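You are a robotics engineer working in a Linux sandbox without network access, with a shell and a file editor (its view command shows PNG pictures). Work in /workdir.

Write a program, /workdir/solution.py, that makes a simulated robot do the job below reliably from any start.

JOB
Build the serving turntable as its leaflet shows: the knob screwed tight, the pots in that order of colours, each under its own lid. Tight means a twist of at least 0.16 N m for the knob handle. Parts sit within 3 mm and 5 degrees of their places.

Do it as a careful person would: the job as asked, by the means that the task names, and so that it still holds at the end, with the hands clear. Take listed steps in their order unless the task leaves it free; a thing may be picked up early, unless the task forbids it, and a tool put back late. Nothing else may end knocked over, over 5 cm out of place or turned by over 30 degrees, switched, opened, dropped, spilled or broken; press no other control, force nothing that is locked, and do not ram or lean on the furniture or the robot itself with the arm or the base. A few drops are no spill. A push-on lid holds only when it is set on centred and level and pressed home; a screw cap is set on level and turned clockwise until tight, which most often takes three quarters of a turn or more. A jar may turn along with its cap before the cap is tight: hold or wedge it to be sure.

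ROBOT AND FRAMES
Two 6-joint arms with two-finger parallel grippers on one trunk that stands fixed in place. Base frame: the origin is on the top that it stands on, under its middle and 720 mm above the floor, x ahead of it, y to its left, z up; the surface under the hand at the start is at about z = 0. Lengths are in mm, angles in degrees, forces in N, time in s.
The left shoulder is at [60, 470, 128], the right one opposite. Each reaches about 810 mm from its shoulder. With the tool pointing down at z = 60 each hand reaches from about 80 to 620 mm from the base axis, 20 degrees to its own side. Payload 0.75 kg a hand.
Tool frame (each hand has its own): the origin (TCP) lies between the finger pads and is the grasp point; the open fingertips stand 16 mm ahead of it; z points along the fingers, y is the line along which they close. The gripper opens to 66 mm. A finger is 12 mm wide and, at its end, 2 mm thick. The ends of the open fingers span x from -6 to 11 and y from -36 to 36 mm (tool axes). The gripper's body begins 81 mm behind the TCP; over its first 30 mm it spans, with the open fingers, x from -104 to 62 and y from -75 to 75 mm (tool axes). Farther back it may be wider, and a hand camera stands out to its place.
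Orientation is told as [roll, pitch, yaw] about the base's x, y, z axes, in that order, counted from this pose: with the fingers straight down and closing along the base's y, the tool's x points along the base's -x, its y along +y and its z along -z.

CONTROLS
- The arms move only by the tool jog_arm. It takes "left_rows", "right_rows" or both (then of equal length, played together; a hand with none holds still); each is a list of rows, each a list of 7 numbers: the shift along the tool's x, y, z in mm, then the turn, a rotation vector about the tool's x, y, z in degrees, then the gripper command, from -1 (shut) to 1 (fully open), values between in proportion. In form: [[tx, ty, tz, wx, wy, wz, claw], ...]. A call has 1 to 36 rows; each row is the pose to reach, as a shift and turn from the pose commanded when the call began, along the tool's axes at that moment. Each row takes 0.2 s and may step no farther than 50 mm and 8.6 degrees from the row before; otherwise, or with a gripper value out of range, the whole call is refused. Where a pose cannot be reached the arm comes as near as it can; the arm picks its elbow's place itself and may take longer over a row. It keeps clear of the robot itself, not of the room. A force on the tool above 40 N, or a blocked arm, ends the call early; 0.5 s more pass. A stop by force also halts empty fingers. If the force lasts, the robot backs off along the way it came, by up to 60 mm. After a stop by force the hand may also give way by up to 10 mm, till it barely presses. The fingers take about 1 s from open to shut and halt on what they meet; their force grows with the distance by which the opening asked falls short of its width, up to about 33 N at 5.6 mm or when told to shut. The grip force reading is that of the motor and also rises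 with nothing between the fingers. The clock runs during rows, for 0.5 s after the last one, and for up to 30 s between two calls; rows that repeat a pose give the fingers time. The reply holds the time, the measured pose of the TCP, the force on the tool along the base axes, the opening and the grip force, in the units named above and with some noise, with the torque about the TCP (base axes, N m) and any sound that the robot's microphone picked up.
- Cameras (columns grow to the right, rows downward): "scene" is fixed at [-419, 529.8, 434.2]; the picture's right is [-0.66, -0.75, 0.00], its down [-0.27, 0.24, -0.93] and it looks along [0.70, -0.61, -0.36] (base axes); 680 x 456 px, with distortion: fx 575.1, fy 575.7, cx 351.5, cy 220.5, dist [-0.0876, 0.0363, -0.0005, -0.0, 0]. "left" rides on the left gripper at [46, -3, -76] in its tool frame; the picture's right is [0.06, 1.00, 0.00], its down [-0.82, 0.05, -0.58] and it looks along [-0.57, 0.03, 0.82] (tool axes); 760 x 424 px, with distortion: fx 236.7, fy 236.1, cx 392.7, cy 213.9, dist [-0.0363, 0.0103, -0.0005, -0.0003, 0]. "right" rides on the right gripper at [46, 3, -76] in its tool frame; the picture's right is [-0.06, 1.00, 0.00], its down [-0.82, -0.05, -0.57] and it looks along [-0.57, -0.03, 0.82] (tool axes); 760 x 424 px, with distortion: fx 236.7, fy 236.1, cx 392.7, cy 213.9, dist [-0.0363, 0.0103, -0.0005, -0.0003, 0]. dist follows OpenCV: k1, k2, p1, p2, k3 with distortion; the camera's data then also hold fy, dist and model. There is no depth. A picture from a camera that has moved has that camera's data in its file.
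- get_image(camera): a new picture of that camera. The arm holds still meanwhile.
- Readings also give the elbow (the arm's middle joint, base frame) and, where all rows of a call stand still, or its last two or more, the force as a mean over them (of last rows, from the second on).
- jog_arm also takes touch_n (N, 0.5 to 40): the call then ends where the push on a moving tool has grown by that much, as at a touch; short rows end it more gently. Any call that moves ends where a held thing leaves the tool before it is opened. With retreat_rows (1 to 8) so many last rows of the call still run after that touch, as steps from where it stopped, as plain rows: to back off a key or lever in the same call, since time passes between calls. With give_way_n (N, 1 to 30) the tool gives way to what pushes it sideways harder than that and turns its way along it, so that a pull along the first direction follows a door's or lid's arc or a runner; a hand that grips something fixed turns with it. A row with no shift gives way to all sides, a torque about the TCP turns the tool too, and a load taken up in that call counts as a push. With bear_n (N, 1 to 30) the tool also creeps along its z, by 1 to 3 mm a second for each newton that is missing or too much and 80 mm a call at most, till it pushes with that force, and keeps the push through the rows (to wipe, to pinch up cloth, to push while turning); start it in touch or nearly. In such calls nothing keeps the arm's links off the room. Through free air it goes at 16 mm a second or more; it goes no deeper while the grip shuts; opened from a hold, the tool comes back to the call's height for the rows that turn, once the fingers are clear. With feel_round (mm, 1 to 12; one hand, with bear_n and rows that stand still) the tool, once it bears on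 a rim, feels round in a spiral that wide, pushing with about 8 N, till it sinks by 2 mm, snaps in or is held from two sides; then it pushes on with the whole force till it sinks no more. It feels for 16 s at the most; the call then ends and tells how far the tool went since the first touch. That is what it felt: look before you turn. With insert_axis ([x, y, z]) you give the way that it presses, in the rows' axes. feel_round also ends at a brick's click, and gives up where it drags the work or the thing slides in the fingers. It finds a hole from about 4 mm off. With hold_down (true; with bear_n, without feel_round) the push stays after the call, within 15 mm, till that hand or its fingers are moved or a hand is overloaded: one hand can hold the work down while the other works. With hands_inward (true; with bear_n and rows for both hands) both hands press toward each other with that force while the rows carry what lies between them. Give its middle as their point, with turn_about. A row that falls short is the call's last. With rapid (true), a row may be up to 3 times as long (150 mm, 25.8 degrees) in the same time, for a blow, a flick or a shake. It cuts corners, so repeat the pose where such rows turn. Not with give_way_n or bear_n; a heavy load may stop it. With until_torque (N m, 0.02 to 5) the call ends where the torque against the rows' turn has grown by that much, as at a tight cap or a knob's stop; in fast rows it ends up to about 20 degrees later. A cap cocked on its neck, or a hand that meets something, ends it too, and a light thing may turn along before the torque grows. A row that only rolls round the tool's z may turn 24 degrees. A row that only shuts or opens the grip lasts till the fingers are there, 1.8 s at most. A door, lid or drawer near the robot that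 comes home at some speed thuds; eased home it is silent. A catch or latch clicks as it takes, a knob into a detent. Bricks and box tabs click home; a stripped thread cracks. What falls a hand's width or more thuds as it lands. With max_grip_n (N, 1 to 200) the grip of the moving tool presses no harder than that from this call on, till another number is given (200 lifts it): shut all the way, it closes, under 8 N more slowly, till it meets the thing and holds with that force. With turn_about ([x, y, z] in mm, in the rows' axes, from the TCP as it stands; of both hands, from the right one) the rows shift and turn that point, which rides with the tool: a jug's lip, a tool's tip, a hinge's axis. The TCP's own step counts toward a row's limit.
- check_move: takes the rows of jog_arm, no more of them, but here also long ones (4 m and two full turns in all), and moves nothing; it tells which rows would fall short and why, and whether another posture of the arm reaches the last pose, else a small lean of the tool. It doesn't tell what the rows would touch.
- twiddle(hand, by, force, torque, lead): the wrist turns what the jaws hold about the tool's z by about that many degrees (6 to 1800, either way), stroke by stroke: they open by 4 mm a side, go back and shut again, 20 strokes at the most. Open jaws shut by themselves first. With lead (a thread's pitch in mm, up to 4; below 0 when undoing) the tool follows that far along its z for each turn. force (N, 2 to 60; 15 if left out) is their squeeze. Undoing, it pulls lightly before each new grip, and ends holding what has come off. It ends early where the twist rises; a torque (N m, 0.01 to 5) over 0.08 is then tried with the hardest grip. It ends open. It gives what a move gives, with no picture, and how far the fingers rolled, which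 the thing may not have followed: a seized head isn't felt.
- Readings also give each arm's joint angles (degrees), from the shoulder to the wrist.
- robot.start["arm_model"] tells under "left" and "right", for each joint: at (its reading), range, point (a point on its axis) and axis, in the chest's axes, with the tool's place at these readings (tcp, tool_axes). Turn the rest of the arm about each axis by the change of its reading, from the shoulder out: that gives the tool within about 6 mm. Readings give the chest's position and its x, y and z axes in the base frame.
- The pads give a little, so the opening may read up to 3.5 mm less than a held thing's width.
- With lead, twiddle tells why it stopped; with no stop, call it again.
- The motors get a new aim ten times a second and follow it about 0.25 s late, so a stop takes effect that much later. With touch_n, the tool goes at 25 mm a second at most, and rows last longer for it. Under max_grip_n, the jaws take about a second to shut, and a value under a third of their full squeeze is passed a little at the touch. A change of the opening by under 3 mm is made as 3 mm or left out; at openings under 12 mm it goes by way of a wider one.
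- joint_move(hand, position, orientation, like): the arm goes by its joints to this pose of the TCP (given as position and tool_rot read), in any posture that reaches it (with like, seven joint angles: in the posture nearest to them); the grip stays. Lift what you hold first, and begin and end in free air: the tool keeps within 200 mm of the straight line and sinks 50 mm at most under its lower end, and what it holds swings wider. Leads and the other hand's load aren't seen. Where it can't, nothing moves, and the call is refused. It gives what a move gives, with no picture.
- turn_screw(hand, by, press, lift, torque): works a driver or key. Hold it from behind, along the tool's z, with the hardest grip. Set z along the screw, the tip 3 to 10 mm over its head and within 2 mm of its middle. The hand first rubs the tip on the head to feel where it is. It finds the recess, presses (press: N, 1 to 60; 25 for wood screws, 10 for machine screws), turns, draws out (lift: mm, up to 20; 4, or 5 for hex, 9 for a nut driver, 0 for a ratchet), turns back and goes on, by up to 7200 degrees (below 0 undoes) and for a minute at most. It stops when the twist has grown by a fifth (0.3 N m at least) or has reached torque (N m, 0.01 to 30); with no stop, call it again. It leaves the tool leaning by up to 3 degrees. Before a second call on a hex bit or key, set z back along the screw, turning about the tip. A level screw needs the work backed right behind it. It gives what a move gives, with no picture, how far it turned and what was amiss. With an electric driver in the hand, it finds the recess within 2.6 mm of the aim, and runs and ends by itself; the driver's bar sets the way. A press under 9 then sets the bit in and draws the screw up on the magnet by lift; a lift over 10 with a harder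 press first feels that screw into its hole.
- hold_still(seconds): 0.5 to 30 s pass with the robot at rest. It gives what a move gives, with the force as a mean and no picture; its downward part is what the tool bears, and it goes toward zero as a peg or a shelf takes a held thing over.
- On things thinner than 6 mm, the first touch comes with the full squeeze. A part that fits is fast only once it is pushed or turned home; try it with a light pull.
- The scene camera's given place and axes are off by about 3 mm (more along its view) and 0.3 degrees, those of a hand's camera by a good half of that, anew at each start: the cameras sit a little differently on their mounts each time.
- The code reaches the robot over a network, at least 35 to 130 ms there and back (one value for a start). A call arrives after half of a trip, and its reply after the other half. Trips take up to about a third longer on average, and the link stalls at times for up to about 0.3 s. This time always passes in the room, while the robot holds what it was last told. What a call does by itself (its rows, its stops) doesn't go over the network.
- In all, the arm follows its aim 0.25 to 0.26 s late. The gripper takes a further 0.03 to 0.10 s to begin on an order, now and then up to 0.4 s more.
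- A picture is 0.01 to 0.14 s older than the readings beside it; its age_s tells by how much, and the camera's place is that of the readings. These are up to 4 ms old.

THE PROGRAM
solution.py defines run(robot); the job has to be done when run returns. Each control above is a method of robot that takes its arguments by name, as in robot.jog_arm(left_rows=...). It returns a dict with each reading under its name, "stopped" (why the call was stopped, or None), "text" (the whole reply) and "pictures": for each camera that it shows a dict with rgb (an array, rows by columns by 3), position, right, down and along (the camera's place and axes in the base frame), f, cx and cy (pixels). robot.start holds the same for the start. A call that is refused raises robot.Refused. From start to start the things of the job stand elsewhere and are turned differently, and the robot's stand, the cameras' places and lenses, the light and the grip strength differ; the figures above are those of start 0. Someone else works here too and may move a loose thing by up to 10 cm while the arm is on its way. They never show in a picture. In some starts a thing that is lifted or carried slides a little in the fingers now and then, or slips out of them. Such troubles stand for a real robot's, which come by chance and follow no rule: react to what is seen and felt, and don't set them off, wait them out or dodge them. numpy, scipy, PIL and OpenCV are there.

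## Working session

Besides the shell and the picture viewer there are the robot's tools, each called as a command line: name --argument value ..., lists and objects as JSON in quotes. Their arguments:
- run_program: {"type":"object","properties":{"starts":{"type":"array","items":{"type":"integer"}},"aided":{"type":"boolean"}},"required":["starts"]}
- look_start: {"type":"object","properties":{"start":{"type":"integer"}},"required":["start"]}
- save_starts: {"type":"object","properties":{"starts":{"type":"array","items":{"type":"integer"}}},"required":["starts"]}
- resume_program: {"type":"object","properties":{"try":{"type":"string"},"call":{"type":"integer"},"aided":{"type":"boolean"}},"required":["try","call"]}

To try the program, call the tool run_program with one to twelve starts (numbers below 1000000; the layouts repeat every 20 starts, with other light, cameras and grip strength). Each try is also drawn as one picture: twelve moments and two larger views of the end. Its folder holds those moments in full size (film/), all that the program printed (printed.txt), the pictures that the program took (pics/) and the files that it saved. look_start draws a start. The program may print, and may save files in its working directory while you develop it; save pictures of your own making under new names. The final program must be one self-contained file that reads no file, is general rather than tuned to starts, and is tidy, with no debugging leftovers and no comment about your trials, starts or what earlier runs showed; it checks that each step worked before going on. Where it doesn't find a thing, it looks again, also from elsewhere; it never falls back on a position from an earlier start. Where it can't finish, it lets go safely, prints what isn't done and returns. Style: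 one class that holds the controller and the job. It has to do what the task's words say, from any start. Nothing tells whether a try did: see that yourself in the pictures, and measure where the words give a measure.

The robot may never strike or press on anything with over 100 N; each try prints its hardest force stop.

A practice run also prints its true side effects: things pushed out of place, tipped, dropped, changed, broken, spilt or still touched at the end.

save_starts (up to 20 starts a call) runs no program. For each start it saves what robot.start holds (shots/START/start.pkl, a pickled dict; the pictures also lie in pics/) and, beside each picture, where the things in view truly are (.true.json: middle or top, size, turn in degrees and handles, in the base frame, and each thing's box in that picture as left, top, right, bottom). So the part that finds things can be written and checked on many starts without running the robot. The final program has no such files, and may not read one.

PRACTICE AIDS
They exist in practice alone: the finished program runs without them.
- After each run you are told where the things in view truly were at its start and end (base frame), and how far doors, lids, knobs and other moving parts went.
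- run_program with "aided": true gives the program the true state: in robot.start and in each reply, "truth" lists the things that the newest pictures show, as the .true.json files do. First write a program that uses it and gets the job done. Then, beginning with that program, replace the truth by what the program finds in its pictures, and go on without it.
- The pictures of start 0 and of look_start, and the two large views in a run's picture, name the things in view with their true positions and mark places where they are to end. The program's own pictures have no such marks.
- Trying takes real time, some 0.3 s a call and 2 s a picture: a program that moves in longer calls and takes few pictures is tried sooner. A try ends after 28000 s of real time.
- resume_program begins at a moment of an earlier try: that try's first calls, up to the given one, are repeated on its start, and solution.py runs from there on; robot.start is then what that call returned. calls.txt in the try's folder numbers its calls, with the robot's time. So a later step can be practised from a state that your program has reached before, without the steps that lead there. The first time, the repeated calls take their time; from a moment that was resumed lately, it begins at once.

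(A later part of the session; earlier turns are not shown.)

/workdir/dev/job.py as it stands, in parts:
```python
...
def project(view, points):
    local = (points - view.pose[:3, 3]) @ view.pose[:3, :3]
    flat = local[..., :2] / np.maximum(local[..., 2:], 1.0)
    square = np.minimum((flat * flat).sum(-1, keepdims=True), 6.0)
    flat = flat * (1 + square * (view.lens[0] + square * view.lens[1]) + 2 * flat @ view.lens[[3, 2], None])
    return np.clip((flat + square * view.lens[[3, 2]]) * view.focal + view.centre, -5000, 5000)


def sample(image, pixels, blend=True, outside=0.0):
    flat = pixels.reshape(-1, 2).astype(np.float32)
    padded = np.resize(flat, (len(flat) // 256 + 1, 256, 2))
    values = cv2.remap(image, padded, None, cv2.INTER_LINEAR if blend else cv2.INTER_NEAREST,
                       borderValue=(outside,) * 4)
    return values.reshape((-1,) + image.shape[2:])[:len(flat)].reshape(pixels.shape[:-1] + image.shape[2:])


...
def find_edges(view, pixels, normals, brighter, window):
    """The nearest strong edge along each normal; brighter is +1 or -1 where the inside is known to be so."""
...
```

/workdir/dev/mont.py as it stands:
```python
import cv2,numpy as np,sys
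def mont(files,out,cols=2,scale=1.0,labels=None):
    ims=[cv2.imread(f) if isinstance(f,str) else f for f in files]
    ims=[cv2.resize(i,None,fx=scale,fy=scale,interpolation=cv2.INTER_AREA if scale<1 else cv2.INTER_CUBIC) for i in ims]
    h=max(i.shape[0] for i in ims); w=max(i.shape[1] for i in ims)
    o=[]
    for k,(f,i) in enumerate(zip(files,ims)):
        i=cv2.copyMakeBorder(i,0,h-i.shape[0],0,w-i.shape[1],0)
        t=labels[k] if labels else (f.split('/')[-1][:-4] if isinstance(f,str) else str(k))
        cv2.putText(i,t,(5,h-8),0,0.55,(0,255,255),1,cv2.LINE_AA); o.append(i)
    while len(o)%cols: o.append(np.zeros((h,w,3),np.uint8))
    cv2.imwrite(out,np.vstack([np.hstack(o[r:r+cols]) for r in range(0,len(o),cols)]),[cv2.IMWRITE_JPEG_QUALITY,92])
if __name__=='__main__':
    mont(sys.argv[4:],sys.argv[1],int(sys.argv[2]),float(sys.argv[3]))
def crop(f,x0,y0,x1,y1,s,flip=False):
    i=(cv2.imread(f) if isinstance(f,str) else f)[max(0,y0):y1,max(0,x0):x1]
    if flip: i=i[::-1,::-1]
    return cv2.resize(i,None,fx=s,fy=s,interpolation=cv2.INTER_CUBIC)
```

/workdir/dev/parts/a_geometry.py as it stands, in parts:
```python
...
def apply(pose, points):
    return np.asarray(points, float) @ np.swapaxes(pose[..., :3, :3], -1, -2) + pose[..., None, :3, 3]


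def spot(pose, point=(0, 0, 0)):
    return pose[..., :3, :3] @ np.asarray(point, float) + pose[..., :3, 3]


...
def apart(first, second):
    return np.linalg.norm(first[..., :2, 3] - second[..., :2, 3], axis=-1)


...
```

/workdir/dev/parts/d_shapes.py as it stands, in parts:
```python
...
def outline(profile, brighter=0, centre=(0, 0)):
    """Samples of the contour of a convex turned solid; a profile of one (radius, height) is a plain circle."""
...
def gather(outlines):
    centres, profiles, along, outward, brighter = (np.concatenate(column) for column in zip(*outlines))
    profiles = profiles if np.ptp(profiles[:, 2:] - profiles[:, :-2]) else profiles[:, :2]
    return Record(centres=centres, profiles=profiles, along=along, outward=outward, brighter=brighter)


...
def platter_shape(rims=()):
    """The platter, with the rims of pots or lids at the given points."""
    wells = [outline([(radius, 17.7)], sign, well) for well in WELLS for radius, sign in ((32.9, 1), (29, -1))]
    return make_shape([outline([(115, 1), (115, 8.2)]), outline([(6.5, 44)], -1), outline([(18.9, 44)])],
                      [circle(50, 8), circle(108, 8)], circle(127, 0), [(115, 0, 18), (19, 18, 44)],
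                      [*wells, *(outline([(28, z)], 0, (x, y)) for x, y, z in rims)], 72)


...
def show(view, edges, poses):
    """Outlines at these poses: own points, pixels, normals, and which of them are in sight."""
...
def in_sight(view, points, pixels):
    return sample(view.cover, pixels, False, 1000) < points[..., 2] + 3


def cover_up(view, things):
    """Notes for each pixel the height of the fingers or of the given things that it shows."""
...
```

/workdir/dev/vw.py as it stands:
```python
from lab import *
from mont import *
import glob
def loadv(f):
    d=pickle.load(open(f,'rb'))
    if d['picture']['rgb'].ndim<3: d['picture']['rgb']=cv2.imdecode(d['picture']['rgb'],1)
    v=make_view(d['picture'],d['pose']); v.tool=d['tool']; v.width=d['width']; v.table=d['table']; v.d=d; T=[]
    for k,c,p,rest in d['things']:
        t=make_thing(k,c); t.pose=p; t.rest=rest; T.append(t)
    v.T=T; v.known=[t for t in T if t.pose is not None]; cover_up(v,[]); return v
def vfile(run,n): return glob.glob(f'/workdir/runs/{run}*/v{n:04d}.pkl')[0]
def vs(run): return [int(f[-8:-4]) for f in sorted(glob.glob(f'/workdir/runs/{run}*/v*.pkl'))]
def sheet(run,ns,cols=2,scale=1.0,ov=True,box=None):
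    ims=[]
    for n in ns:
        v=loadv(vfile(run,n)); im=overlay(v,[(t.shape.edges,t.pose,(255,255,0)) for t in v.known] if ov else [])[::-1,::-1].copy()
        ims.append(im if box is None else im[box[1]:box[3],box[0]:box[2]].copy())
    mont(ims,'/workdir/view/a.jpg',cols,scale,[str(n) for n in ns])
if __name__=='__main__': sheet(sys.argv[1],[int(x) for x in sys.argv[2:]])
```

View /workdir/view/a.jpg

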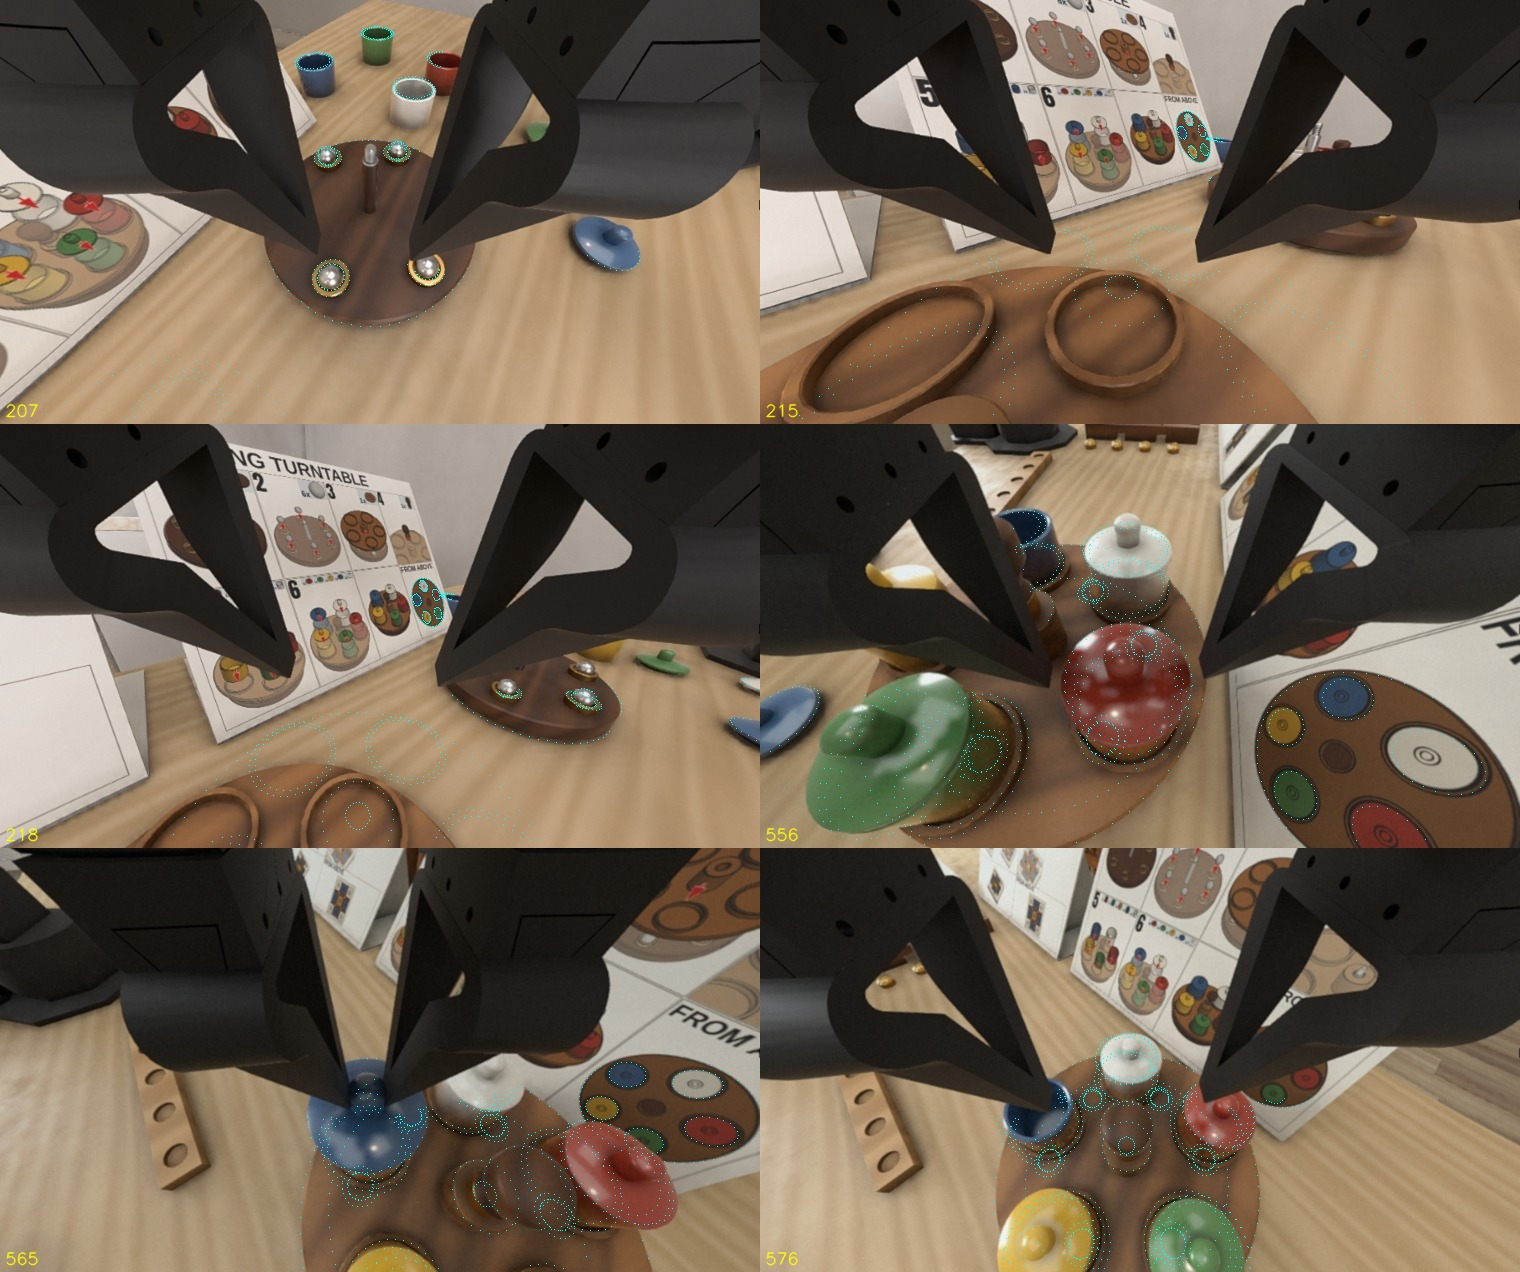

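```bash
cd /workdir/dev; cat > p1.py <<'E'
from vw import *
run='020_start0'
names=['rim','bore','hub','wellout','wellin','tops']
for n in [n for n in vs(run) if n>360 and n<580][::3]:
    v=loadv(vfile(run,n)); P=v.T[2]
    if apart(v.tool,P.pose)>150: continue
    pots=[(t,l) for t,l in zip(v.T[3:8],v.T[8:13]) if t.rest[2,3]>5]
    rims=[spot(np.linalg.inv(P.pose)@t.pose,(0,0,42+2*(l.rest[2,3]>5))) for t,l in pots]
    cover_up(v,[t for t in v.known if t is not P]); sh=platter_shape(rims)
    r=fit(v,sh.edges,P.pose,(50,50,1.5,.3,.3,20),(5,3,2,2))
    occ=lambda w: any(np.hypot(*(np.array(w)-q[:2]))<10 for q in rims)
    G={'rim':[outline([(115,1),(115,8.2)])],'hub':[outline([(18.9,44)])],'outF':[outline([(32.9,17.7)],1,w) for w in WELLS if not occ(w)],'inF':[outline([(29,17.7)],-1,w) for w in WELLS if not occ(w)],
       'outO':[outline([(32.9,17.7)],1,w) for w in WELLS if occ(w)],'inO':[outline([(29,17.7)],-1,w) for w in WELLS if occ(w)],'tops':[outline([(28,z)],0,(x,y)) for x,y,z in rims]}
    out=[]
    for k,g in G.items():
        if not g: continue
        e=gather(g); _,px,nm,seen=show(v,e,r.pose); m,f=find_edges(v,px,nm,e.brighter,2); d=((m-px)*nm).sum(1)
        out.append(f'{k} {(seen&f&(abs(d)<0.9)).sum()}/{seen.sum()}'+(f'({np.median(d[seen&f]):+.1f})' if (seen&f).any() else ''))
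    sk=apply(r.pose,sh.skin); px=project(v,sk); s=in_sight(v,sk,px)
    print(n,f'{r.support:.2f}',' '.join(out),np.median((sample(v.shades,px)-v.table)[s],0).astype(float).round(2).tolist())
E
python p1.py; grep -n "yellow lid" ../runs/020_start0/log.txt | head -8 | cut -c1-140
```

```text
375 0.75 rim 27/30(-0.1) hub 8/11(+0.3) outF 41/55(-0.0) inF 51/59(-0.2) outO 8/18(-0.6) inO 0/0 tops 33/34(+0.3) [0.15, -0.08, -0.58]
383 0.77 rim 30/35(-0.1) hub 1/3(-0.8) outF 37/51(-0.0) inF 36/36(-0.3) outO 13/15(+0.2) inO 0/0 tops 25/29(-0.2) [0.17, -0.15, -0.58]
428 0.63 rim 15/16(-0.0) hub 1/3(+0.4) outF 11/13(-0.0) inF 13/13(-0.1) outO 22/36(+0.2) inO 1/1(+0.7) tops 46/66(+0.2) [0.17, -0.13, -0.7]
452 0.66 rim 19/19(-0.2) hub 1/6(-0.2) outO 19/34(-0.4) inO 0/3(+1.5) tops 38/42(+0.0) [0.11, -0.04, -0.7]
462 0.64 rim 27/27(+0.1) hub 0/0 outO 20/46(+0.1) inO 1/1(+0.4) tops 50/61(+0.1) [0.12, -0.02, -0.48]
508 0.52 rim 11/13(+0.1) hub 8/11(+0.2) outO 28/56(-0.1) inO 3/3(+0.6) tops 17/30(+0.5) [0.15, -0.07, -0.81]
548 0.50 rim 19/22(+0.2) hub 2/5(+1.2) outO 16/54(+0.4) inO 1/1(+0.9) tops 47/78(+0.2) [0.12, -0.02, -0.61]
576 0.46 rim 22/24(-0.1) hub 7/7(-0.0) outO 32/66(-0.4) inO 14/29(+0.8) tops 52/115(+0.0) [0.13, -0.02, -0.6]
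34:[30|50s]   FIND yellow lid [ 296.3 -466.1   -0. ] seen 0.31 sup 0.80 like 0.51 tilt 0.0
48:[32|55s]   FIND yellow lid [ 296.5 -466.1    0.2] seen 0.33 sup 0.68 like 0.57 tilt 0.1
64:[34|58s]   FIND yellow lid [ 296.2 -466.8   -0.1] seen 1.00 sup 0.93 like 0.70 tilt 0.1
79:[36|62s]   see yellow lid none
98:[39|69s]   see yellow lid none
117:[41|73s]   see yellow lid none
136:[43|76s]   see yellow lid none
155:[45|78s]   see yellow lid none
```

```bash
cd /workdir; ls; ls dev dev/parts runs; wc -l dev/parts/*.py; cat dev/parts/a_geometry.py dev/parts/b_arms.py
```

```text
dev
pics
runs
shots
solution.py
start0
view
dev:
__pycache__
an1.py
an2.py
build.py
ed.py
errfit.py
errfit2.py
exp1.py
exp2.py
exp3.py
exp4.py
exp5.py
exp6.py
exp7.py
exp8.py
exp9.py
fing.py
fing2.py
fing3.py
geo.py
job.py
k1.py
k2.py
kin.py
lab.py
labels.pkl
leaf1.py
leaf_106.pkl
leaf_119.pkl
leaf_203.pkl
leaf_205.pkl
leaf_208.pkl
leaf_209.pkl
leaf_215.pkl
leaf_217.pkl
mont.py
off1.py
off2.py
off3.py
off4.py
off5.py
off6.py
p1.py
parts
posefit.py
poses_005_0.pkl
poses_005_3.pkl
poses_005_5.pkl
tab.py
use.sh
views_106.pkl
views_119.pkl
views_203.pkl
views_205.pkl
views_208.pkl
views_209.pkl
views_215.pkl
views_217.pkl
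vis0.py
vw.py

dev/parts:
a_geometry.py
b_arms.py
c_pictures.py
d_shapes.py
e_room.py
f_job.py

runs:
002_start1
003_start0
004_start0
005_start0
005_start3
005_start5
006_start1
006_start22
007_start106
007_start119
008_start203
008_start205
008_start208
008_start209
008_start215
008_start217
009_start1
010_start1
011_start1
012_start1
013_start1
014_start1
015_start1
016_start1
017_start1
018_start1
019_start1
020_start0
020_start19
  101 dev/parts/a_geometry.py
  117 dev/parts/b_arms.py
   89 dev/parts/c_pictures.py
  265 dev/parts/d_shapes.py
  128 dev/parts/e_room.py
  752 dev/parts/f_job.py
 1452 total
"""Builds the serving turntable that the leaflet shows.

Both arms are first calibrated against the turntable's base with their hand cameras. Every part is
then found by its colour and outline, measured again right before it is taken and while it is held,
set in place, and checked there. Lengths are in mm, angles in degrees, poses are 4 x 4 matrices.
"""
from functools import partial
from itertools import permutations, product
from types import SimpleNamespace as Record

import cv2
import numpy as np
from scipy.spatial.transform import Rotation

# ---------------------------------------------------------------- poses

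FINGERS_DOWN = np.diag([-1.0, 1.0, -1.0, 1.0])


def motion(six):
    """The poses that shifts and rotation vectors (..., 6) lead to."""
    six = np.asarray(six, float)
    flat = six.reshape(-1, 6)
    poses = np.tile(np.eye(4), (len(flat), 1, 1))
    poses[:, :3, :3] = Rotation.from_rotvec(flat[:, 3:], degrees=True).as_matrix()
    poses[:, :3, 3] = flat[:, :3]
    return poses.reshape(six.shape[:-1] + (4, 4))


def between(start, end):
    """The shifts and rotation vectors from poses to poses, along the first ones' axes."""
    poses = np.linalg.inv(start) @ end
    turns = Rotation.from_matrix(poses[..., :3, :3].reshape(-1, 3, 3)).as_rotvec(degrees=True)
    return np.concatenate([poses[..., :3, 3], turns.reshape(poses.shape[:-2] + (3,))], -1)


def shift(x=0.0, y=0.0, z=0.0):
    return motion([x, y, z, 0, 0, 0])


def turn(x=0.0, y=0.0, z=0.0):
    return motion([0, 0, 0, x, y, z])


def frame(axes, origin):
    left, _, right = np.linalg.svd(np.transpose(axes))
    pose = shift(*origin)
    pose[:3, :3] = left @ right
    return pose


def apply(pose, points):
    return np.asarray(points, float) @ np.swapaxes(pose[..., :3, :3], -1, -2) + pose[..., None, :3, 3]


def spot(pose, point=(0, 0, 0)):
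    return pose[..., :3, :3] @ np.asarray(point, float) + pose[..., :3, 3]


def attitude(heading, lean=0.0):
    """A hand that faces a heading, its fingers leaning that way from straight down."""
    return turn(z=heading) @ turn(y=-lean) @ FINGERS_DOWN


def bearing(vector):
    return np.degrees(np.arctan2(vector[1], vector[0]))


def polar(radius, angle):
    return np.array([radius * np.cos(np.radians(angle)), radius * np.sin(np.radians(angle))])


def wrap(angle, period=360.0):
    return (angle + period / 2) % period - period / 2


def slant(pose):
    return np.degrees(np.arccos(min(1.0, abs(pose[2, 2]))))


def apart(first, second):
    return np.linalg.norm(first[..., :2, 3] - second[..., :2, 3], axis=-1)


def heading_of(tool):
    return bearing(-tool[:3, 0])


def grid(span, step):
    """Level shifts that cover a square."""
    ticks = np.arange(-np.ceil(span / step), np.ceil(span / step) + 1) * step
    return np.stack(np.meshgrid(ticks, ticks, [0.0]), -1).reshape(-1, 3)


def moved(pose, shifts):
    """Copies of a pose, shifted along the base's axes."""
    poses = np.tile(pose, (len(shifts), 1, 1))
    poses[:, :3, 3] += shifts
    return poses


# ---------------------------------------------------------------- arms

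JOINTS = [0, 1, 3, 4, 5, 6]
# How far a joint's aim lies from where it comes to rest, after turning down and after turning up.
LAG = np.array([[-.14, -2.7, -.77, -.05, -.3, -.15], [.14, -.2, .15, .05, .3, .15]])
WRIST = (0, 0, -200)
TIP = 16.0
REACH = 596.0
OPEN = 66.0
# Spread of an arm's errors: joint zeros, place and tilt of its foot, sag, place and tilt of its camera.
ERROR_SPREAD = np.array([1, .7, 1, 2.5, 2.5, 3, 6, 6, 5, .25, .25, .3, .3, .5, .5, .5, .2, .2])


def read_pose(reply, name):
    pose = shift(*reply[name + '_position'])
    pose[:3, :3] = Rotation.from_euler('xyz', reply[name + '_tool_rot'], degrees=True).as_matrix()
    return pose @ FINGERS_DOWN


def camera_pose(picture):
    return frame([picture['right'], picture['down'], picture['along']], picture['position'])


def make_arm(start, name):
    model = start['arm_model'][name]
    chest = frame(start['chest axes'], start['chest position'])
    points = apply(chest, model['point'])[JOINTS]
    twists = np.zeros((6, 4, 4))
    for twist, axis, point in zip(twists, np.array(model['axis'])[JOINTS] @ chest[:3, :3].T, points):
        twist[:3, :3] = np.cross(np.eye(3), axis / np.linalg.norm(axis))
        twist[:3, 3] = -twist[:3, :3] @ point
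    zero = np.array(model['at'])[JOINTS]
    mount = np.linalg.inv(read_pose(start, name)) @ camera_pose(start['pictures'][name])
    return Record(name=name, side=np.sign(points[1, 1]), twists=twists, zero=zero, shoulder=points[1], joints=zero,
                  limits=np.array(model['range'])[JOINTS].T, home=chest @ frame(model['tool_axes'], model['tcp']),
                  given_mount=mount, mount=mount, errors=np.zeros(len(ERROR_SPREAD)), table=None, lag=LAG.copy(),
                  free_lag=None, sense=np.ones(6, int), aim=None, opening=OPEN, width=OPEN, held=None, grip=None,
                  parked=False)


def reported(arm, joints):
    """The tool poses that the robot reports at these joint angles."""
    angles = np.radians(joints - arm.zero)[..., None, None]
    links = np.eye(4) + np.sin(angles) * arm.twists + (1 - np.cos(angles)) * (arm.twists @ arm.twists)
    pose = arm.home
    for index in range(5, -1, -1):
        pose = links[..., index, :, :] @ pose
    return pose


def actual(arm, joints, errors=None):
    """The poses that the tool truly has at these joint readings."""
    errors = arm.errors if errors is None else errors
    bent = joints + errors[:6]
    forearm = np.cos(np.radians(joints[..., 1] + joints[..., 2] - 90))
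    bent[..., 1] += errors[11] * (np.sin(np.radians(joints[..., 1])) + forearm)
    bent[..., 2] += errors[12] * forearm
    foot = shift(*arm.shoulder) @ motion([*errors[6:11], 0]) @ shift(*-arm.shoulder)
    return foot @ reported(arm, bent)


def true_mount(arm, errors=None):
    errors = arm.errors if errors is None else errors
    return shift(z=TIP) @ motion([*errors[13:18], 0]) @ shift(z=-TIP) @ arm.mount


def solve(model, arm, goal, joints):
    """The joint angles near the given ones at which the model has the tool at the goal."""
    for _ in range(40):
        poses = model(arm, joints + np.vstack([np.zeros(6), 0.01 * np.eye(6)]))
        slopes = between(poses[0], poses[1:]).T / 0.01
        change = np.linalg.solve(slopes.T @ slopes + 1e-5 * np.eye(6), slopes.T @ between(poses[0], goal))
        size = np.abs(change).max()
        joints = joints + change * min(1.0, 10 / (size + 1e-9))
        if size < 0.003:
            break
    return joints


def posture(arm, goal):
    """The joint angles that truly bring the tool to a pose, or None where there are none."""
    joints = wrap(solve(actual, arm, goal, arm.joints))
    within = (arm.limits[0] + 2 < joints).all() and (joints < arm.limits[1] - 2).all()
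    return joints if within and np.abs(between(actual(arm, joints), goal)).max() < 0.1 else None


def leverage(arm, joints):
    """How each joint's lag scales with the weight that it bears in a posture."""
    lever = np.linalg.norm((spot(reported(arm, joints), (0, 0, -170)) - arm.shoulder)[:2])
    return np.array([1, lever / 500, max(0.3, (lever - 306 * np.sin(np.radians(joints[1]))) / 300), 1, 1, 1])


def stretch(arm, poses):
    """The distance from shoulder to wrist that the robot reckons with for these true tool poses."""
    span = np.linalg.norm(spot(poses, WRIST) - arm.shoulder - arm.errors[6:9], axis=-1)
    return span + np.radians(arm.errors[2]) * np.sqrt(np.maximum(606.0 ** 2 - span ** 2, 0)) / 2


def eased(length):
    """The shares of a way at which its rows end, given its length in rows; the first and last go half as far."""
    steps = np.ones(int(np.ceil(length)) + 1 if length > 1 else 1)
    steps[[0, -1]] = 0.5
    return np.cumsum(steps) / steps.sum()


def line(start, end, pace):
    """Poses on the straight way between two poses, at most a pace apart."""
    way = between(start, end)
    return start @ motion(eased(max(np.linalg.norm(way[:3]), 5 * np.linalg.norm(way[3:])) / pace)[:, None] * way)




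def spiral(pose, radius):
    """Poses on three level, widening turns round a pose."""
    shares = np.sqrt(np.arange(1, 34) / 33)
    return moved(pose, np.c_[polar(radius * shares, 1080 * shares).T, np.zeros(33)])
```

```bash
cd /workdir; cat dev/parts/c_pictures.py dev/parts/d_shapes.py
```

```text
# ---------------------------------------------------------------- pictures

# One finger in the tool's frame, y counted outward from its pad: its sharp edges near the tip, and a hull.
FINGER_EDGES = np.array([[(8.7, 1, 16), (16.6, 7, -14)], [(8.8, 0, 16), (-1.5, 0, 16)],
                         [(-1.4, 0, 16), (-6.7, 0, -14)]])
FINGER_HULL = np.array([(10.5, 0, 17), (10.5, 3, 17), (-2.5, 0, 17), (-18, 0, -62), (0, 0, -66), (17, 24, -30),
                        (15, 90, -36), (0, 60, -66)])


def make_view(picture, pose):
    """A picture with what is read off it: tones and their grain for edges, shades for colours."""
    rgb = picture['rgb'].astype(np.float32)
    tone = cv2.GaussianBlur(np.log(rgb + 25), (0, 0), 0.7)
    across, down = (cv2.Sobel(tone, cv2.CV_32F, *order) / 8 for order in ((1, 0), (0, 1)))
    grain = np.dstack([(across ** 2 - down ** 2).sum(2), 2 * (across * down).sum(2)])
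    grain = cv2.GaussianBlur(grain / (np.linalg.norm(grain, axis=2, keepdims=True) + 0.003), (0, 0), 1.5)
    shades = np.log(cv2.GaussianBlur(rgb, (0, 0), 1) + 8) @ np.float32([[1, 0, 1 / 3], [-1, -1, 1 / 3], [0, 1, 1 / 3]])
    return Record(pose=pose, picture=picture, tone=tone, grain=grain, shades=shades, lens=np.asarray(picture['dist']),
                  focal=np.array([picture['f'], picture['fy']]), centre=np.array([picture['cx'], picture['cy']]))


def project(view, points):
    local = (points - view.pose[:3, 3]) @ view.pose[:3, :3]
    flat = local[..., :2] / np.maximum(local[..., 2:], 1.0)
    square = np.minimum((flat * flat).sum(-1, keepdims=True), 6.0)
    flat = flat * (1 + square * (view.lens[0] + square * view.lens[1]) + 2 * flat @ view.lens[[3, 2], None])
    return np.clip((flat + square * view.lens[[3, 2]]) * view.focal + view.centre, -5000, 5000)


def sample(image, pixels, blend=True, outside=0.0):
    flat = pixels.reshape(-1, 2).astype(np.float32)
    padded = np.resize(flat, (len(flat) // 256 + 1, 256, 2))
    values = cv2.remap(image, padded, None, cv2.INTER_LINEAR if blend else cv2.INTER_NEAREST,
                       borderValue=(outside,) * 4)
    return values.reshape((-1,) + image.shape[2:])[:len(flat)].reshape(pixels.shape[:-1] + image.shape[2:])


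def paint(image, view, points, value):
    """Fills the picture's hull of the points."""
    ahead = (points - view.pose[:3, 3]) @ view.pose[:3, 2] > 3
    if ahead.sum() > 2:
        cv2.fillConvexPoly(image, cv2.convexHull(project(view, points[ahead]).round().astype(np.int32)), value)


def normals_at(view, points, along, outward):
    """Where contour points lie in the picture, and the contour's outward normals there."""
    pixels = project(view, points)
    normals = (project(view, points + 0.2 * along) - pixels)[..., ::-1] * (1, -1)
    side = np.sign((normals * (project(view, points + 0.2 * outward) - pixels)).sum(-1, keepdims=True))
    return pixels, normals * side / (np.linalg.norm(normals, axis=-1, keepdims=True) + 1e-9)


def find_edges(view, pixels, normals, brighter, window):
    """The nearest strong edge along each normal; brighter is +1 or -1 where the inside is known to be so."""
    steps = np.arange(-window - 1, window + 1.01, 0.5)
    tones = sample(view.tone, pixels[:, None] + steps[:, None] * normals[:, None])
    slopes = tones[:, 2:] - tones[:, :-2]
    strength = np.where(brighter[:, None] * slopes.sum(2) > 0, 0, np.linalg.norm(slopes, axis=2))
    before, here, after = strength[:, :-2], strength[:, 1:-1], strength[:, 2:]
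    merit = ((here >= before) & (here > after)) * np.sqrt(here) * np.exp(-1.4 * (steps[2:-2] / window) ** 2)
    best = np.arange(len(pixels)), merit.argmax(1)
    bend = np.minimum(before[best] - 2 * here[best] + after[best], -1e-6)
    offsets = steps[2:-2][best[1]] + np.clip(0.25 * (before[best] - after[best]) / bend, -0.5, 0.5)
    return pixels + offsets[:, None] * normals, (merit[best] > 0) & (here[best] > 0.055)


def segments(ends, count):
    """Points along straight edges, and the edges' directions there."""
    ends = np.asarray(ends, float)
    way = ends[:, 1:] - ends[:, :1]
    points = ends[:, :1] + np.linspace(0.12, 0.88, count)[:, None] * way
    return points.reshape(-1, 3), np.repeat(way[:, 0] / np.linalg.norm(way, axis=2), count, 0)


def camera_offset(pictures, mount):
    """How far the camera sits from its given place, by where its pictures show the open fingertips."""
    view = make_view(pictures[0], mount)
    grey = cv2.GaussianBlur(np.mean([picture['rgb'] for picture in pictures], (0, 3)).astype(np.float32), (0, 0), 1)
    points, along = segments(FINGER_EDGES + (0, OPEN / 2, 0), 10)
    outward = np.repeat([(1, 0, 0), (0, -1, 0), (0, -1, 0)], 10, 0)
    points, along, outward = (np.vstack([part, part * (1, -1, 1)]) for part in (points, along, outward))
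    grid, best = np.mgrid[-6:7, -6:7, -8:9].reshape(3, -1).T, np.zeros(3)
    for step in (1.0, 0.25, 0.06):
        pixels, normals = normals_at(view, points - (best + step * grid)[:, None], along, outward)
        contrast = sample(grey, pixels + 1.2 * normals) - sample(grey, pixels - 1.2 * normals)
        best = best + step * grid[contrast.sum(1).argmax()]
    return best


# ---------------------------------------------------------------- the parts

RINGS = [polar(75, 60 * index) for index in range(6)]
WELLS = [polar(77.1, 90 + 72 * index) for index in range(5)]
DRAWN_POTS = [0.4 * well for well in WELLS]
BALL_PROFILE = [(10 * np.cos(angle), 10 + 10 * np.sin(angle)) for angle in np.radians(np.arange(-70, 90, 10))]
# The leaflet leans back on its stand; its frame lies in the middle of its drawing "from above".
LEAFLET_SLOPE = shift(z=59) @ turn(y=30) @ frame([(0, -1, 0), (0, 0, 1), (-1, 0, 0)], (0, 0, 0))
LEAFLET_CORNERS = np.array([(60, -69, 0), (60, 232, 0), (-360, 232, 0), (-360, -69, 0)])


def outline(profile, brighter=0, centre=(0, 0)):
    """Samples of the contour of a convex turned solid; a profile of one (radius, height) is a plain circle."""
    profile = np.array(profile, float)
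    count = int(np.clip(1.3 * profile[:, 0].max(), 24, 80))
    outward = np.c_[polar(1, np.arange(count) * 360 / count).T, np.zeros(count)]
    return (np.tile(centre, (count, 1)), np.tile(np.resize(profile, (16, 2)), (count, 1, 1)),
            np.cross((0, 0, 1), outward), outward, np.full(count, brighter))


def circle(radius, height, count=12):
    return np.c_[polar(radius, np.arange(count) * 360 / count).T, np.full(count, height)]


def gather(outlines):
    centres, profiles, along, outward, brighter = (np.concatenate(column) for column in zip(*outlines))
    profiles = profiles if np.ptp(profiles[:, 2:] - profiles[:, :-2]) else profiles[:, :2]
    return Record(centres=centres, profiles=profiles, along=along, outward=outward, brighter=brighter)


def make_shape(rims, skin, around, solids, pattern=(), period=0):
    """What a kind of part looks like.

    Rims are the outlines round its axis and pattern the others, which repeat with the period. Skin are points that
    have its colour, around are points that have not, and solids are cylinders (radius, foot, top) that enclose it.
    """
    return Record(rims=gather(rims), edges=gather([*rims, *pattern]), skin=np.vstack(skin), around=around,
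                  solids=solids, period=period, top=max([top for _, _, top in solids], default=0))


def platter_shape(rims=()):
    """The platter, with the rims of pots or lids at the given points."""
    wells = [outline([(radius, 17.7)], sign, well) for well in WELLS for radius, sign in ((32.9, 1), (29, -1))]
    return make_shape([outline([(115, 1), (115, 8.2)]), outline([(6.5, 44)], -1), outline([(18.9, 44)])],
                      [circle(50, 8), circle(108, 8)], circle(127, 0), [(115, 0, 18), (19, 18, 44)],
                      [*wells, *(outline([(28, z)], 0, (x, y)) for x, y, z in rims)], 72)


SHAPES = {
    'base': make_shape(
        [outline([(100, 1), (100, 20)], -1)], [circle(45, 20), circle(94, 20)], circle(112, 0),
        [(100, 0, 20), (6, 20, 99)],
        [outline([(radius, 30)], sign, ring) for ring in RINGS for radius, sign in ((14.55, 1), (10.3, -1))], 60),
    'platter': platter_shape(),
    'pot': make_shape([outline([(28, 42)]), outline([(24, 42)], -1)], [circle(26, 42)], circle(36, 42), [(28, 0, 42)]),
    'lid': make_shape([outline([(28, 9)])], [circle(23, 11), circle(14, 14, 6)], circle(36, 9),
                      [(28, 0, 11), (9, 11, 31)]),
    'knob': make_shape([outline([(12.5, 29), (15, 35), (15.8, 46), (12, 51)], -1)], [circle(10, 46, 8), circle(0, 50, 1)],
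                       circle(28, 46), [(16, 0, 54)]),
    'ball': make_shape([outline(BALL_PROFILE)], [circle(5, 15, 6), circle(0, 15, 1)], circle(18, 8), [(10, 0, 20)]),
    'leaflet': make_shape([outline([(46, 0)], -1)], [circle(16, 0), circle(43, 0)], circle(52, 0), [],
                          [outline([(11, 0)], 0, pot) for pot in DRAWN_POTS], 72),
}
# Colours against the table's, on a log scale: red over green, blue over green, brightness; middle and spread.
COLOURS = {
    'red': ((.43, .09, -.35), (.13, .07, .35)), 'green': ((-.35, -.1, -.26), (.11, .1, .35)),
    'yellow': ((.04, -.42, -.07), (.06, .13, .35)), 'blue': ((-.31, .42, -.25), (.1, .1, .35)),
    'white': ((-.12, .19, .3), (.05, .06, .25)), 'steel': ((-.14, .22, .2), (.06, .07, .35)),
    'dark brown': ((.08, .07, -.62), (.06, .09, .22)), 'brown': ((.16, -.04, -.45), (.055, .08, .25)),
    'walnut': ((.09, .07, -.68), (.06, .09, .28)), 'printed brown': ((.2, -.1, -.4), (.12, .15, .35)),
}
POT_COLOURS = ('red', 'green', 'yellow', 'blue', 'white')


def make_thing(kind, colour, height=0.0):
    """A part. It rests level at a height; once it is placed, it goes along with a host, at a seat in its frame."""
    rest = LEAFLET_SLOPE if kind == 'leaflet' else shift(z=height)
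    return Record(kind=kind, colour=colour, shape=SHAPES[kind], rest=rest, pose=None, sure=False, stay=None,
                  placed=False, host=None, seat=None, origin=None, tried=[],
                  name=f'{colour} {kind}' if colour in POT_COLOURS else kind)


def contour(edges, poses, eye):
    """The points of outlines, in their own frame, that an eye sees as edges."""
    eye = np.einsum('...ji,...j->...i', poses[..., :3, :3], eye - poses[..., :3, 3])[..., None, :]
    ahead = ((eye[..., :2] - edges.centres) * edges.outward[:, :2]).sum(-1)
    steep = (edges.profiles[..., 0] - ahead[..., None]) / np.maximum(eye[..., 2:] - edges.profiles[..., 1], 1)
    corner = edges.profiles[np.arange(len(edges.centres)), steep.argmax(-1)]
    return np.concatenate([edges.centres + corner[..., :1] * edges.outward[:, :2], corner[..., 1:]], -1)


def show(view, edges, poses):
    """Outlines at these poses: own points, pixels, normals, and which of them are in sight."""
    local = contour(edges, poses, spot(view.pose))
    axes = np.swapaxes(poses[..., :3, :3], -1, -2)
    points = apply(poses, local)
    pixels, normals = normals_at(view, points, edges.along @ axes, edges.outward @ axes)
    return local, pixels, normals, in_sight(view, points, pixels)


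def in_sight(view, points, pixels):
    return sample(view.cover, pixels, False, 1000) < points[..., 2] + 3


def cover_up(view, things):
    """Notes for each pixel the height of the fingers or of the given things that it shows."""
    hulls = [apply(thing.pose, np.vstack([circle(radius, foot, 24), circle(radius, top, 24)]))
             for thing in things for radius, foot, top in thing.shape.solids]
    hulls += [apply(thing.pose, LEAFLET_CORNERS) for thing in things if thing.kind == 'leaflet']
    cover = np.full(view.tone.shape[:2], -100, np.float32)
    for hull in sorted(hulls, key=lambda points: points[:, 2].max()):
        paint(cover, view, hull, float(hull[:, 2].max()))
    for side in (1, -1):
        paint(cover, view, apply(view.tool, (FINGER_HULL + (0, view.width / 2, 0)) * (1, side, 1)), 1000)
    cover[[0, -1]] = cover[:, [0, -1]] = 1000
    view.cover = cv2.dilate(cover, np.ones((5, 5), np.uint8))


def fit(view, edges, start, spread, windows):
    """Fits outlines to the picture's edges, leaning toward the starting pose by its spread."""
    pose, growth = start, 0.0
    nudges = motion(0.02 * np.eye(6))
    stiffness = np.diag(np.append(spread, 0.25) ** -2.0)
    for window in windows:
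        local, pixels, normals, seen = show(view, edges, pose)
        marks, found = find_edges(view, pixels, normals, edges.brighter, window)
        misses = ((marks - pixels) * normals).sum(1) - growth
        slopes = ((project(view, apply(pose @ nudges, local)) - pixels) * normals).sum(2).T / 0.02
        slopes = np.c_[slopes, np.ones(len(slopes))]
        pull, change = stiffness @ np.append(between(pose, start), -growth), np.zeros(7)
        for _ in range(6):
            weighted = slopes.T * (seen & found) / (0.16 + ((misses - slopes @ change) * 1.6 / window) ** 2)
            change = np.linalg.solve(weighted @ slopes + stiffness, weighted @ misses + pull)
        pose, growth = pose @ motion(change[:6]), growth + change[6]
    close = seen & found & (np.abs(misses - slopes @ change) < 0.6 + 0.15 * np.median(np.hypot(*slopes.T[:2])))
    # What the edges alone tell of the pose, as a root of its weight and the offset that goes with it.
    weight, lean = weighted @ slopes, weighted @ (misses - slopes @ change)
    share = weight[:6, 6] / (weight[6, 6] + stiffness[6, 6])
    lean = lean[:6] - share * (lean[6] - stiffness[6, 6] * growth)
    doubt = np.linalg.inv(weight[:6, :6] - np.outer(share, weight[6, :6]) + 1e-4 * np.eye(6))
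    root = np.linalg.inv(np.linalg.cholesky(doubt + np.diag([.3, .3, .3, .08, .08, .08]) ** 2))
    return Record(pose=pose, seen=seen.mean(), support=close.sum() / (seen.sum() + 2 + 0.02 * len(seen)), root=root,
                  offset=root @ doubt @ lean, relative=np.linalg.inv(view.pose) @ pose)


def edge_score(view, edges, poses):
    """How well the picture's edges run along the outlines, for each of many poses."""
    _, pixels, normals, seen = show(view, edges, poses)
    wanted = np.stack([normals[..., 0] ** 2 - normals[..., 1] ** 2, 2 * normals.prod(-1)], -1)
    scores = (sample(view.grain, pixels) * wanted).sum(-1) * seen
    return scores.sum(-1) / (seen.sum(-1) + 0.25 * scores.shape[-1])


def likeness(view, colour, points):
    """What share of the points that are in sight has the colour."""
    pixels = project(view, points)
    seen = in_sight(view, points, pixels)
    middle, spread = COLOURS[colour]
    distance = (((sample(view.shades, pixels) - view.table - middle) / spread) ** 2).sum(-1)
    return (seen / (1 + (distance / 6) ** 2)).sum(-1) / (seen.sum(-1) + 0.1 * seen.shape[-1])


def table_shade(view, earlier):
    """The table's shade in a picture. Its colour is known after the first; its brightness goes with the exposure."""
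    cover_up(view, [])
    points = grid(300, 10) + (*view.pose[:2, 3], 0)
    pixels = project(view, points)
    shades = sample(view.shades, pixels)[in_sight(view, points, pixels) & (abs(points[:, 0] - 280) < 190)]
    if earlier is None:
        return np.median(shades[shades[:, 2] > np.percentile(shades[:, 2], 30)], 0)
    bare = shades[(np.abs(shades - earlier) < (0.035, 0.045, 0.7)).all(1)]
    return np.append(earlier[:2], np.median(bare[:, 2])) if len(bare) > 30 else earlier


def find(view, thing, expected, span, spread):
    """The best fit of a thing within a span of an expected pose, or None where the picture doesn't show it there."""
    shape = thing.shape

    def colour_score(shifts):
        inside, outside = (likeness(view, thing.colour, apply(expected, points) + shifts[:, None])
                           for points in (shape.skin, shape.around))
        return inside * (1 - 0.6 * outside)

    step = max(0.6, (view.pose[2, 3] - expected[2, 3] - shape.skin[0, 2]) / 130, span / 250)
    shifts = grid(max(span - step, 0), 3 * step)
    shifts = shifts[on_table(spot(expected) + shifts)]
    scores = colour_score(shifts)
    best = np.argsort(-scores)[:160]
    shifts = (shifts[best[scores[best] > 0.2], None] + grid(step, step)).reshape(-1, 3)
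    if not len(shifts):
        return None
    scores = colour_score(shifts) * edge_score(view, shape.rims, moved(expected, shifts))
    results = []
    while scores.max() > 0.04 and len(results) < 4:
        chosen = shifts[scores.argmax()]
        scores[np.linalg.norm(shifts - chosen, axis=1) < 5 * step] = 0
        pose = shift(*chosen) @ expected
        if shape.period:
            pose = fit(view, shape.rims, pose, (*spread[:5], 0.01), (10, 6, 4) if spread[2] > 3 else (4,)).pose
            poses = pose @ motion(np.outer(np.arange(-shape.period / 2, shape.period / 2), np.eye(6)[5]))
            turned = between(pose, poses[edge_score(view, shape.edges, poses).argmax()])[5]
            pose = (pose if spread[2] > 3 else shift(*(spot(pose) - spot(expected))[:2]) @ expected) @ turn(z=turned)
        result = fit(view, shape.edges, pose, spread, (5, 3, 2, 2))
        result.likeness = colour_score(spot(result.pose)[None] - spot(expected))[0]
        results.append(result)
        if result.support > 0.7 and result.likeness > 0.6:
            break
    results = [result for result in results if result.seen > 0.12 and result.support > 0.5
               and result.likeness > (0.22 if span < 50 and result.support > 0.65 else 0.35)]
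    return max(results, key=lambda result: result.support * result.likeness, default=None)


def on_table(points):
    return (abs(points[:, 0] - 330) < 400) & (abs(points[:, 1]) < 680)


def read_colours(view, leaflet):
    """The colours of the pots in the leaflet's drawing, counter-clockwise, or None where they aren't plain."""
    rings = [apply(leaflet.pose, circle(7.5, 0) + (*pot, 0)) for pot in DRAWN_POTS]
    if not all(in_sight(view, ring, project(view, ring)).all() for ring in rings):
        return None
    shades = np.array([np.median(sample(view.shades, project(view, ring)), 0) - view.table for ring in rings])
    misses = {order: np.linalg.norm((shades - [COLOURS[colour][0] for colour in order])[:, :2], axis=1).max()
              for order in permutations(POT_COLOURS)}
    first, second = sorted(misses, key=misses.get)[:2]
    return first if misses[first] < 0.7 * misses[second] else None


def calibrate(arms, sightings, stays):
    """Adjusts the arms' errors and the things' places so that all sightings agree, and tells how well they do.

    A stay is a level pose at which a thing has stood untouched; a sighting refers to one of them.
    """
    count, size = len(sightings), len(ERROR_SPREAD)
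    hand, stay, joints, relative, root, offset = (np.array([getattr(sighting, name) for sighting in sightings])
                                                  for name in ('hand', 'stay', 'joints', 'relative', 'root', 'offset'))

    def misfit(errors, places):
        cameras = np.empty((count, 4, 4))
        for index, arm in enumerate(arms):
            cameras[hand == index] = actual(arm, joints[hand == index], errors[index]) @ true_mount(arm, errors[index])
        return np.einsum('nij,nj->ni', root, between(cameras @ relative, places[stay])) - offset

    errors, places = np.array([arm.errors for arm in arms]), np.array(stays)
    stiffness = np.concatenate([ERROR_SPREAD ** -2.0] * 2 + [np.full(3 * len(stays), 1e-3)])
    level, rows = [0, 1, 5], np.arange(count)
    for scale in (30, 10, 4, 3):
        misses, slopes = misfit(errors, places), np.zeros((count, 6, len(stiffness)))
        for index, nudge in enumerate(0.01 * np.eye(size)):
            slopes[rows, :, hand * size + index] = (misfit(errors + nudge, places) - misses) / 0.01
        for index, nudge in enumerate(motion(0.01 * np.eye(6)[level])):
            slopes[rows, :, 2 * size + 3 * stay + index] = (misfit(errors, places @ nudge) - misses) / 0.01
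        weights = np.repeat(1 / (1 + (misses ** 2).sum(1) / scale ** 2), 6)
        slopes = slopes.reshape(6 * count, -1)
        pull = stiffness * np.concatenate([errors.ravel(), np.zeros(3 * len(stays))])
        change = -np.linalg.solve(slopes.T * weights @ slopes + np.diag(stiffness),
                                  slopes.T * weights @ misses.ravel() + pull)
        errors = errors + change[:2 * size].reshape(2, size)
        places = places @ motion(change[2 * size:].reshape(-1, 3) @ np.eye(6)[level])
    for arm, values in zip(arms, errors):
        arm.errors = values
    stays[:] = places
    return np.linalg.norm(misses, axis=1)
```

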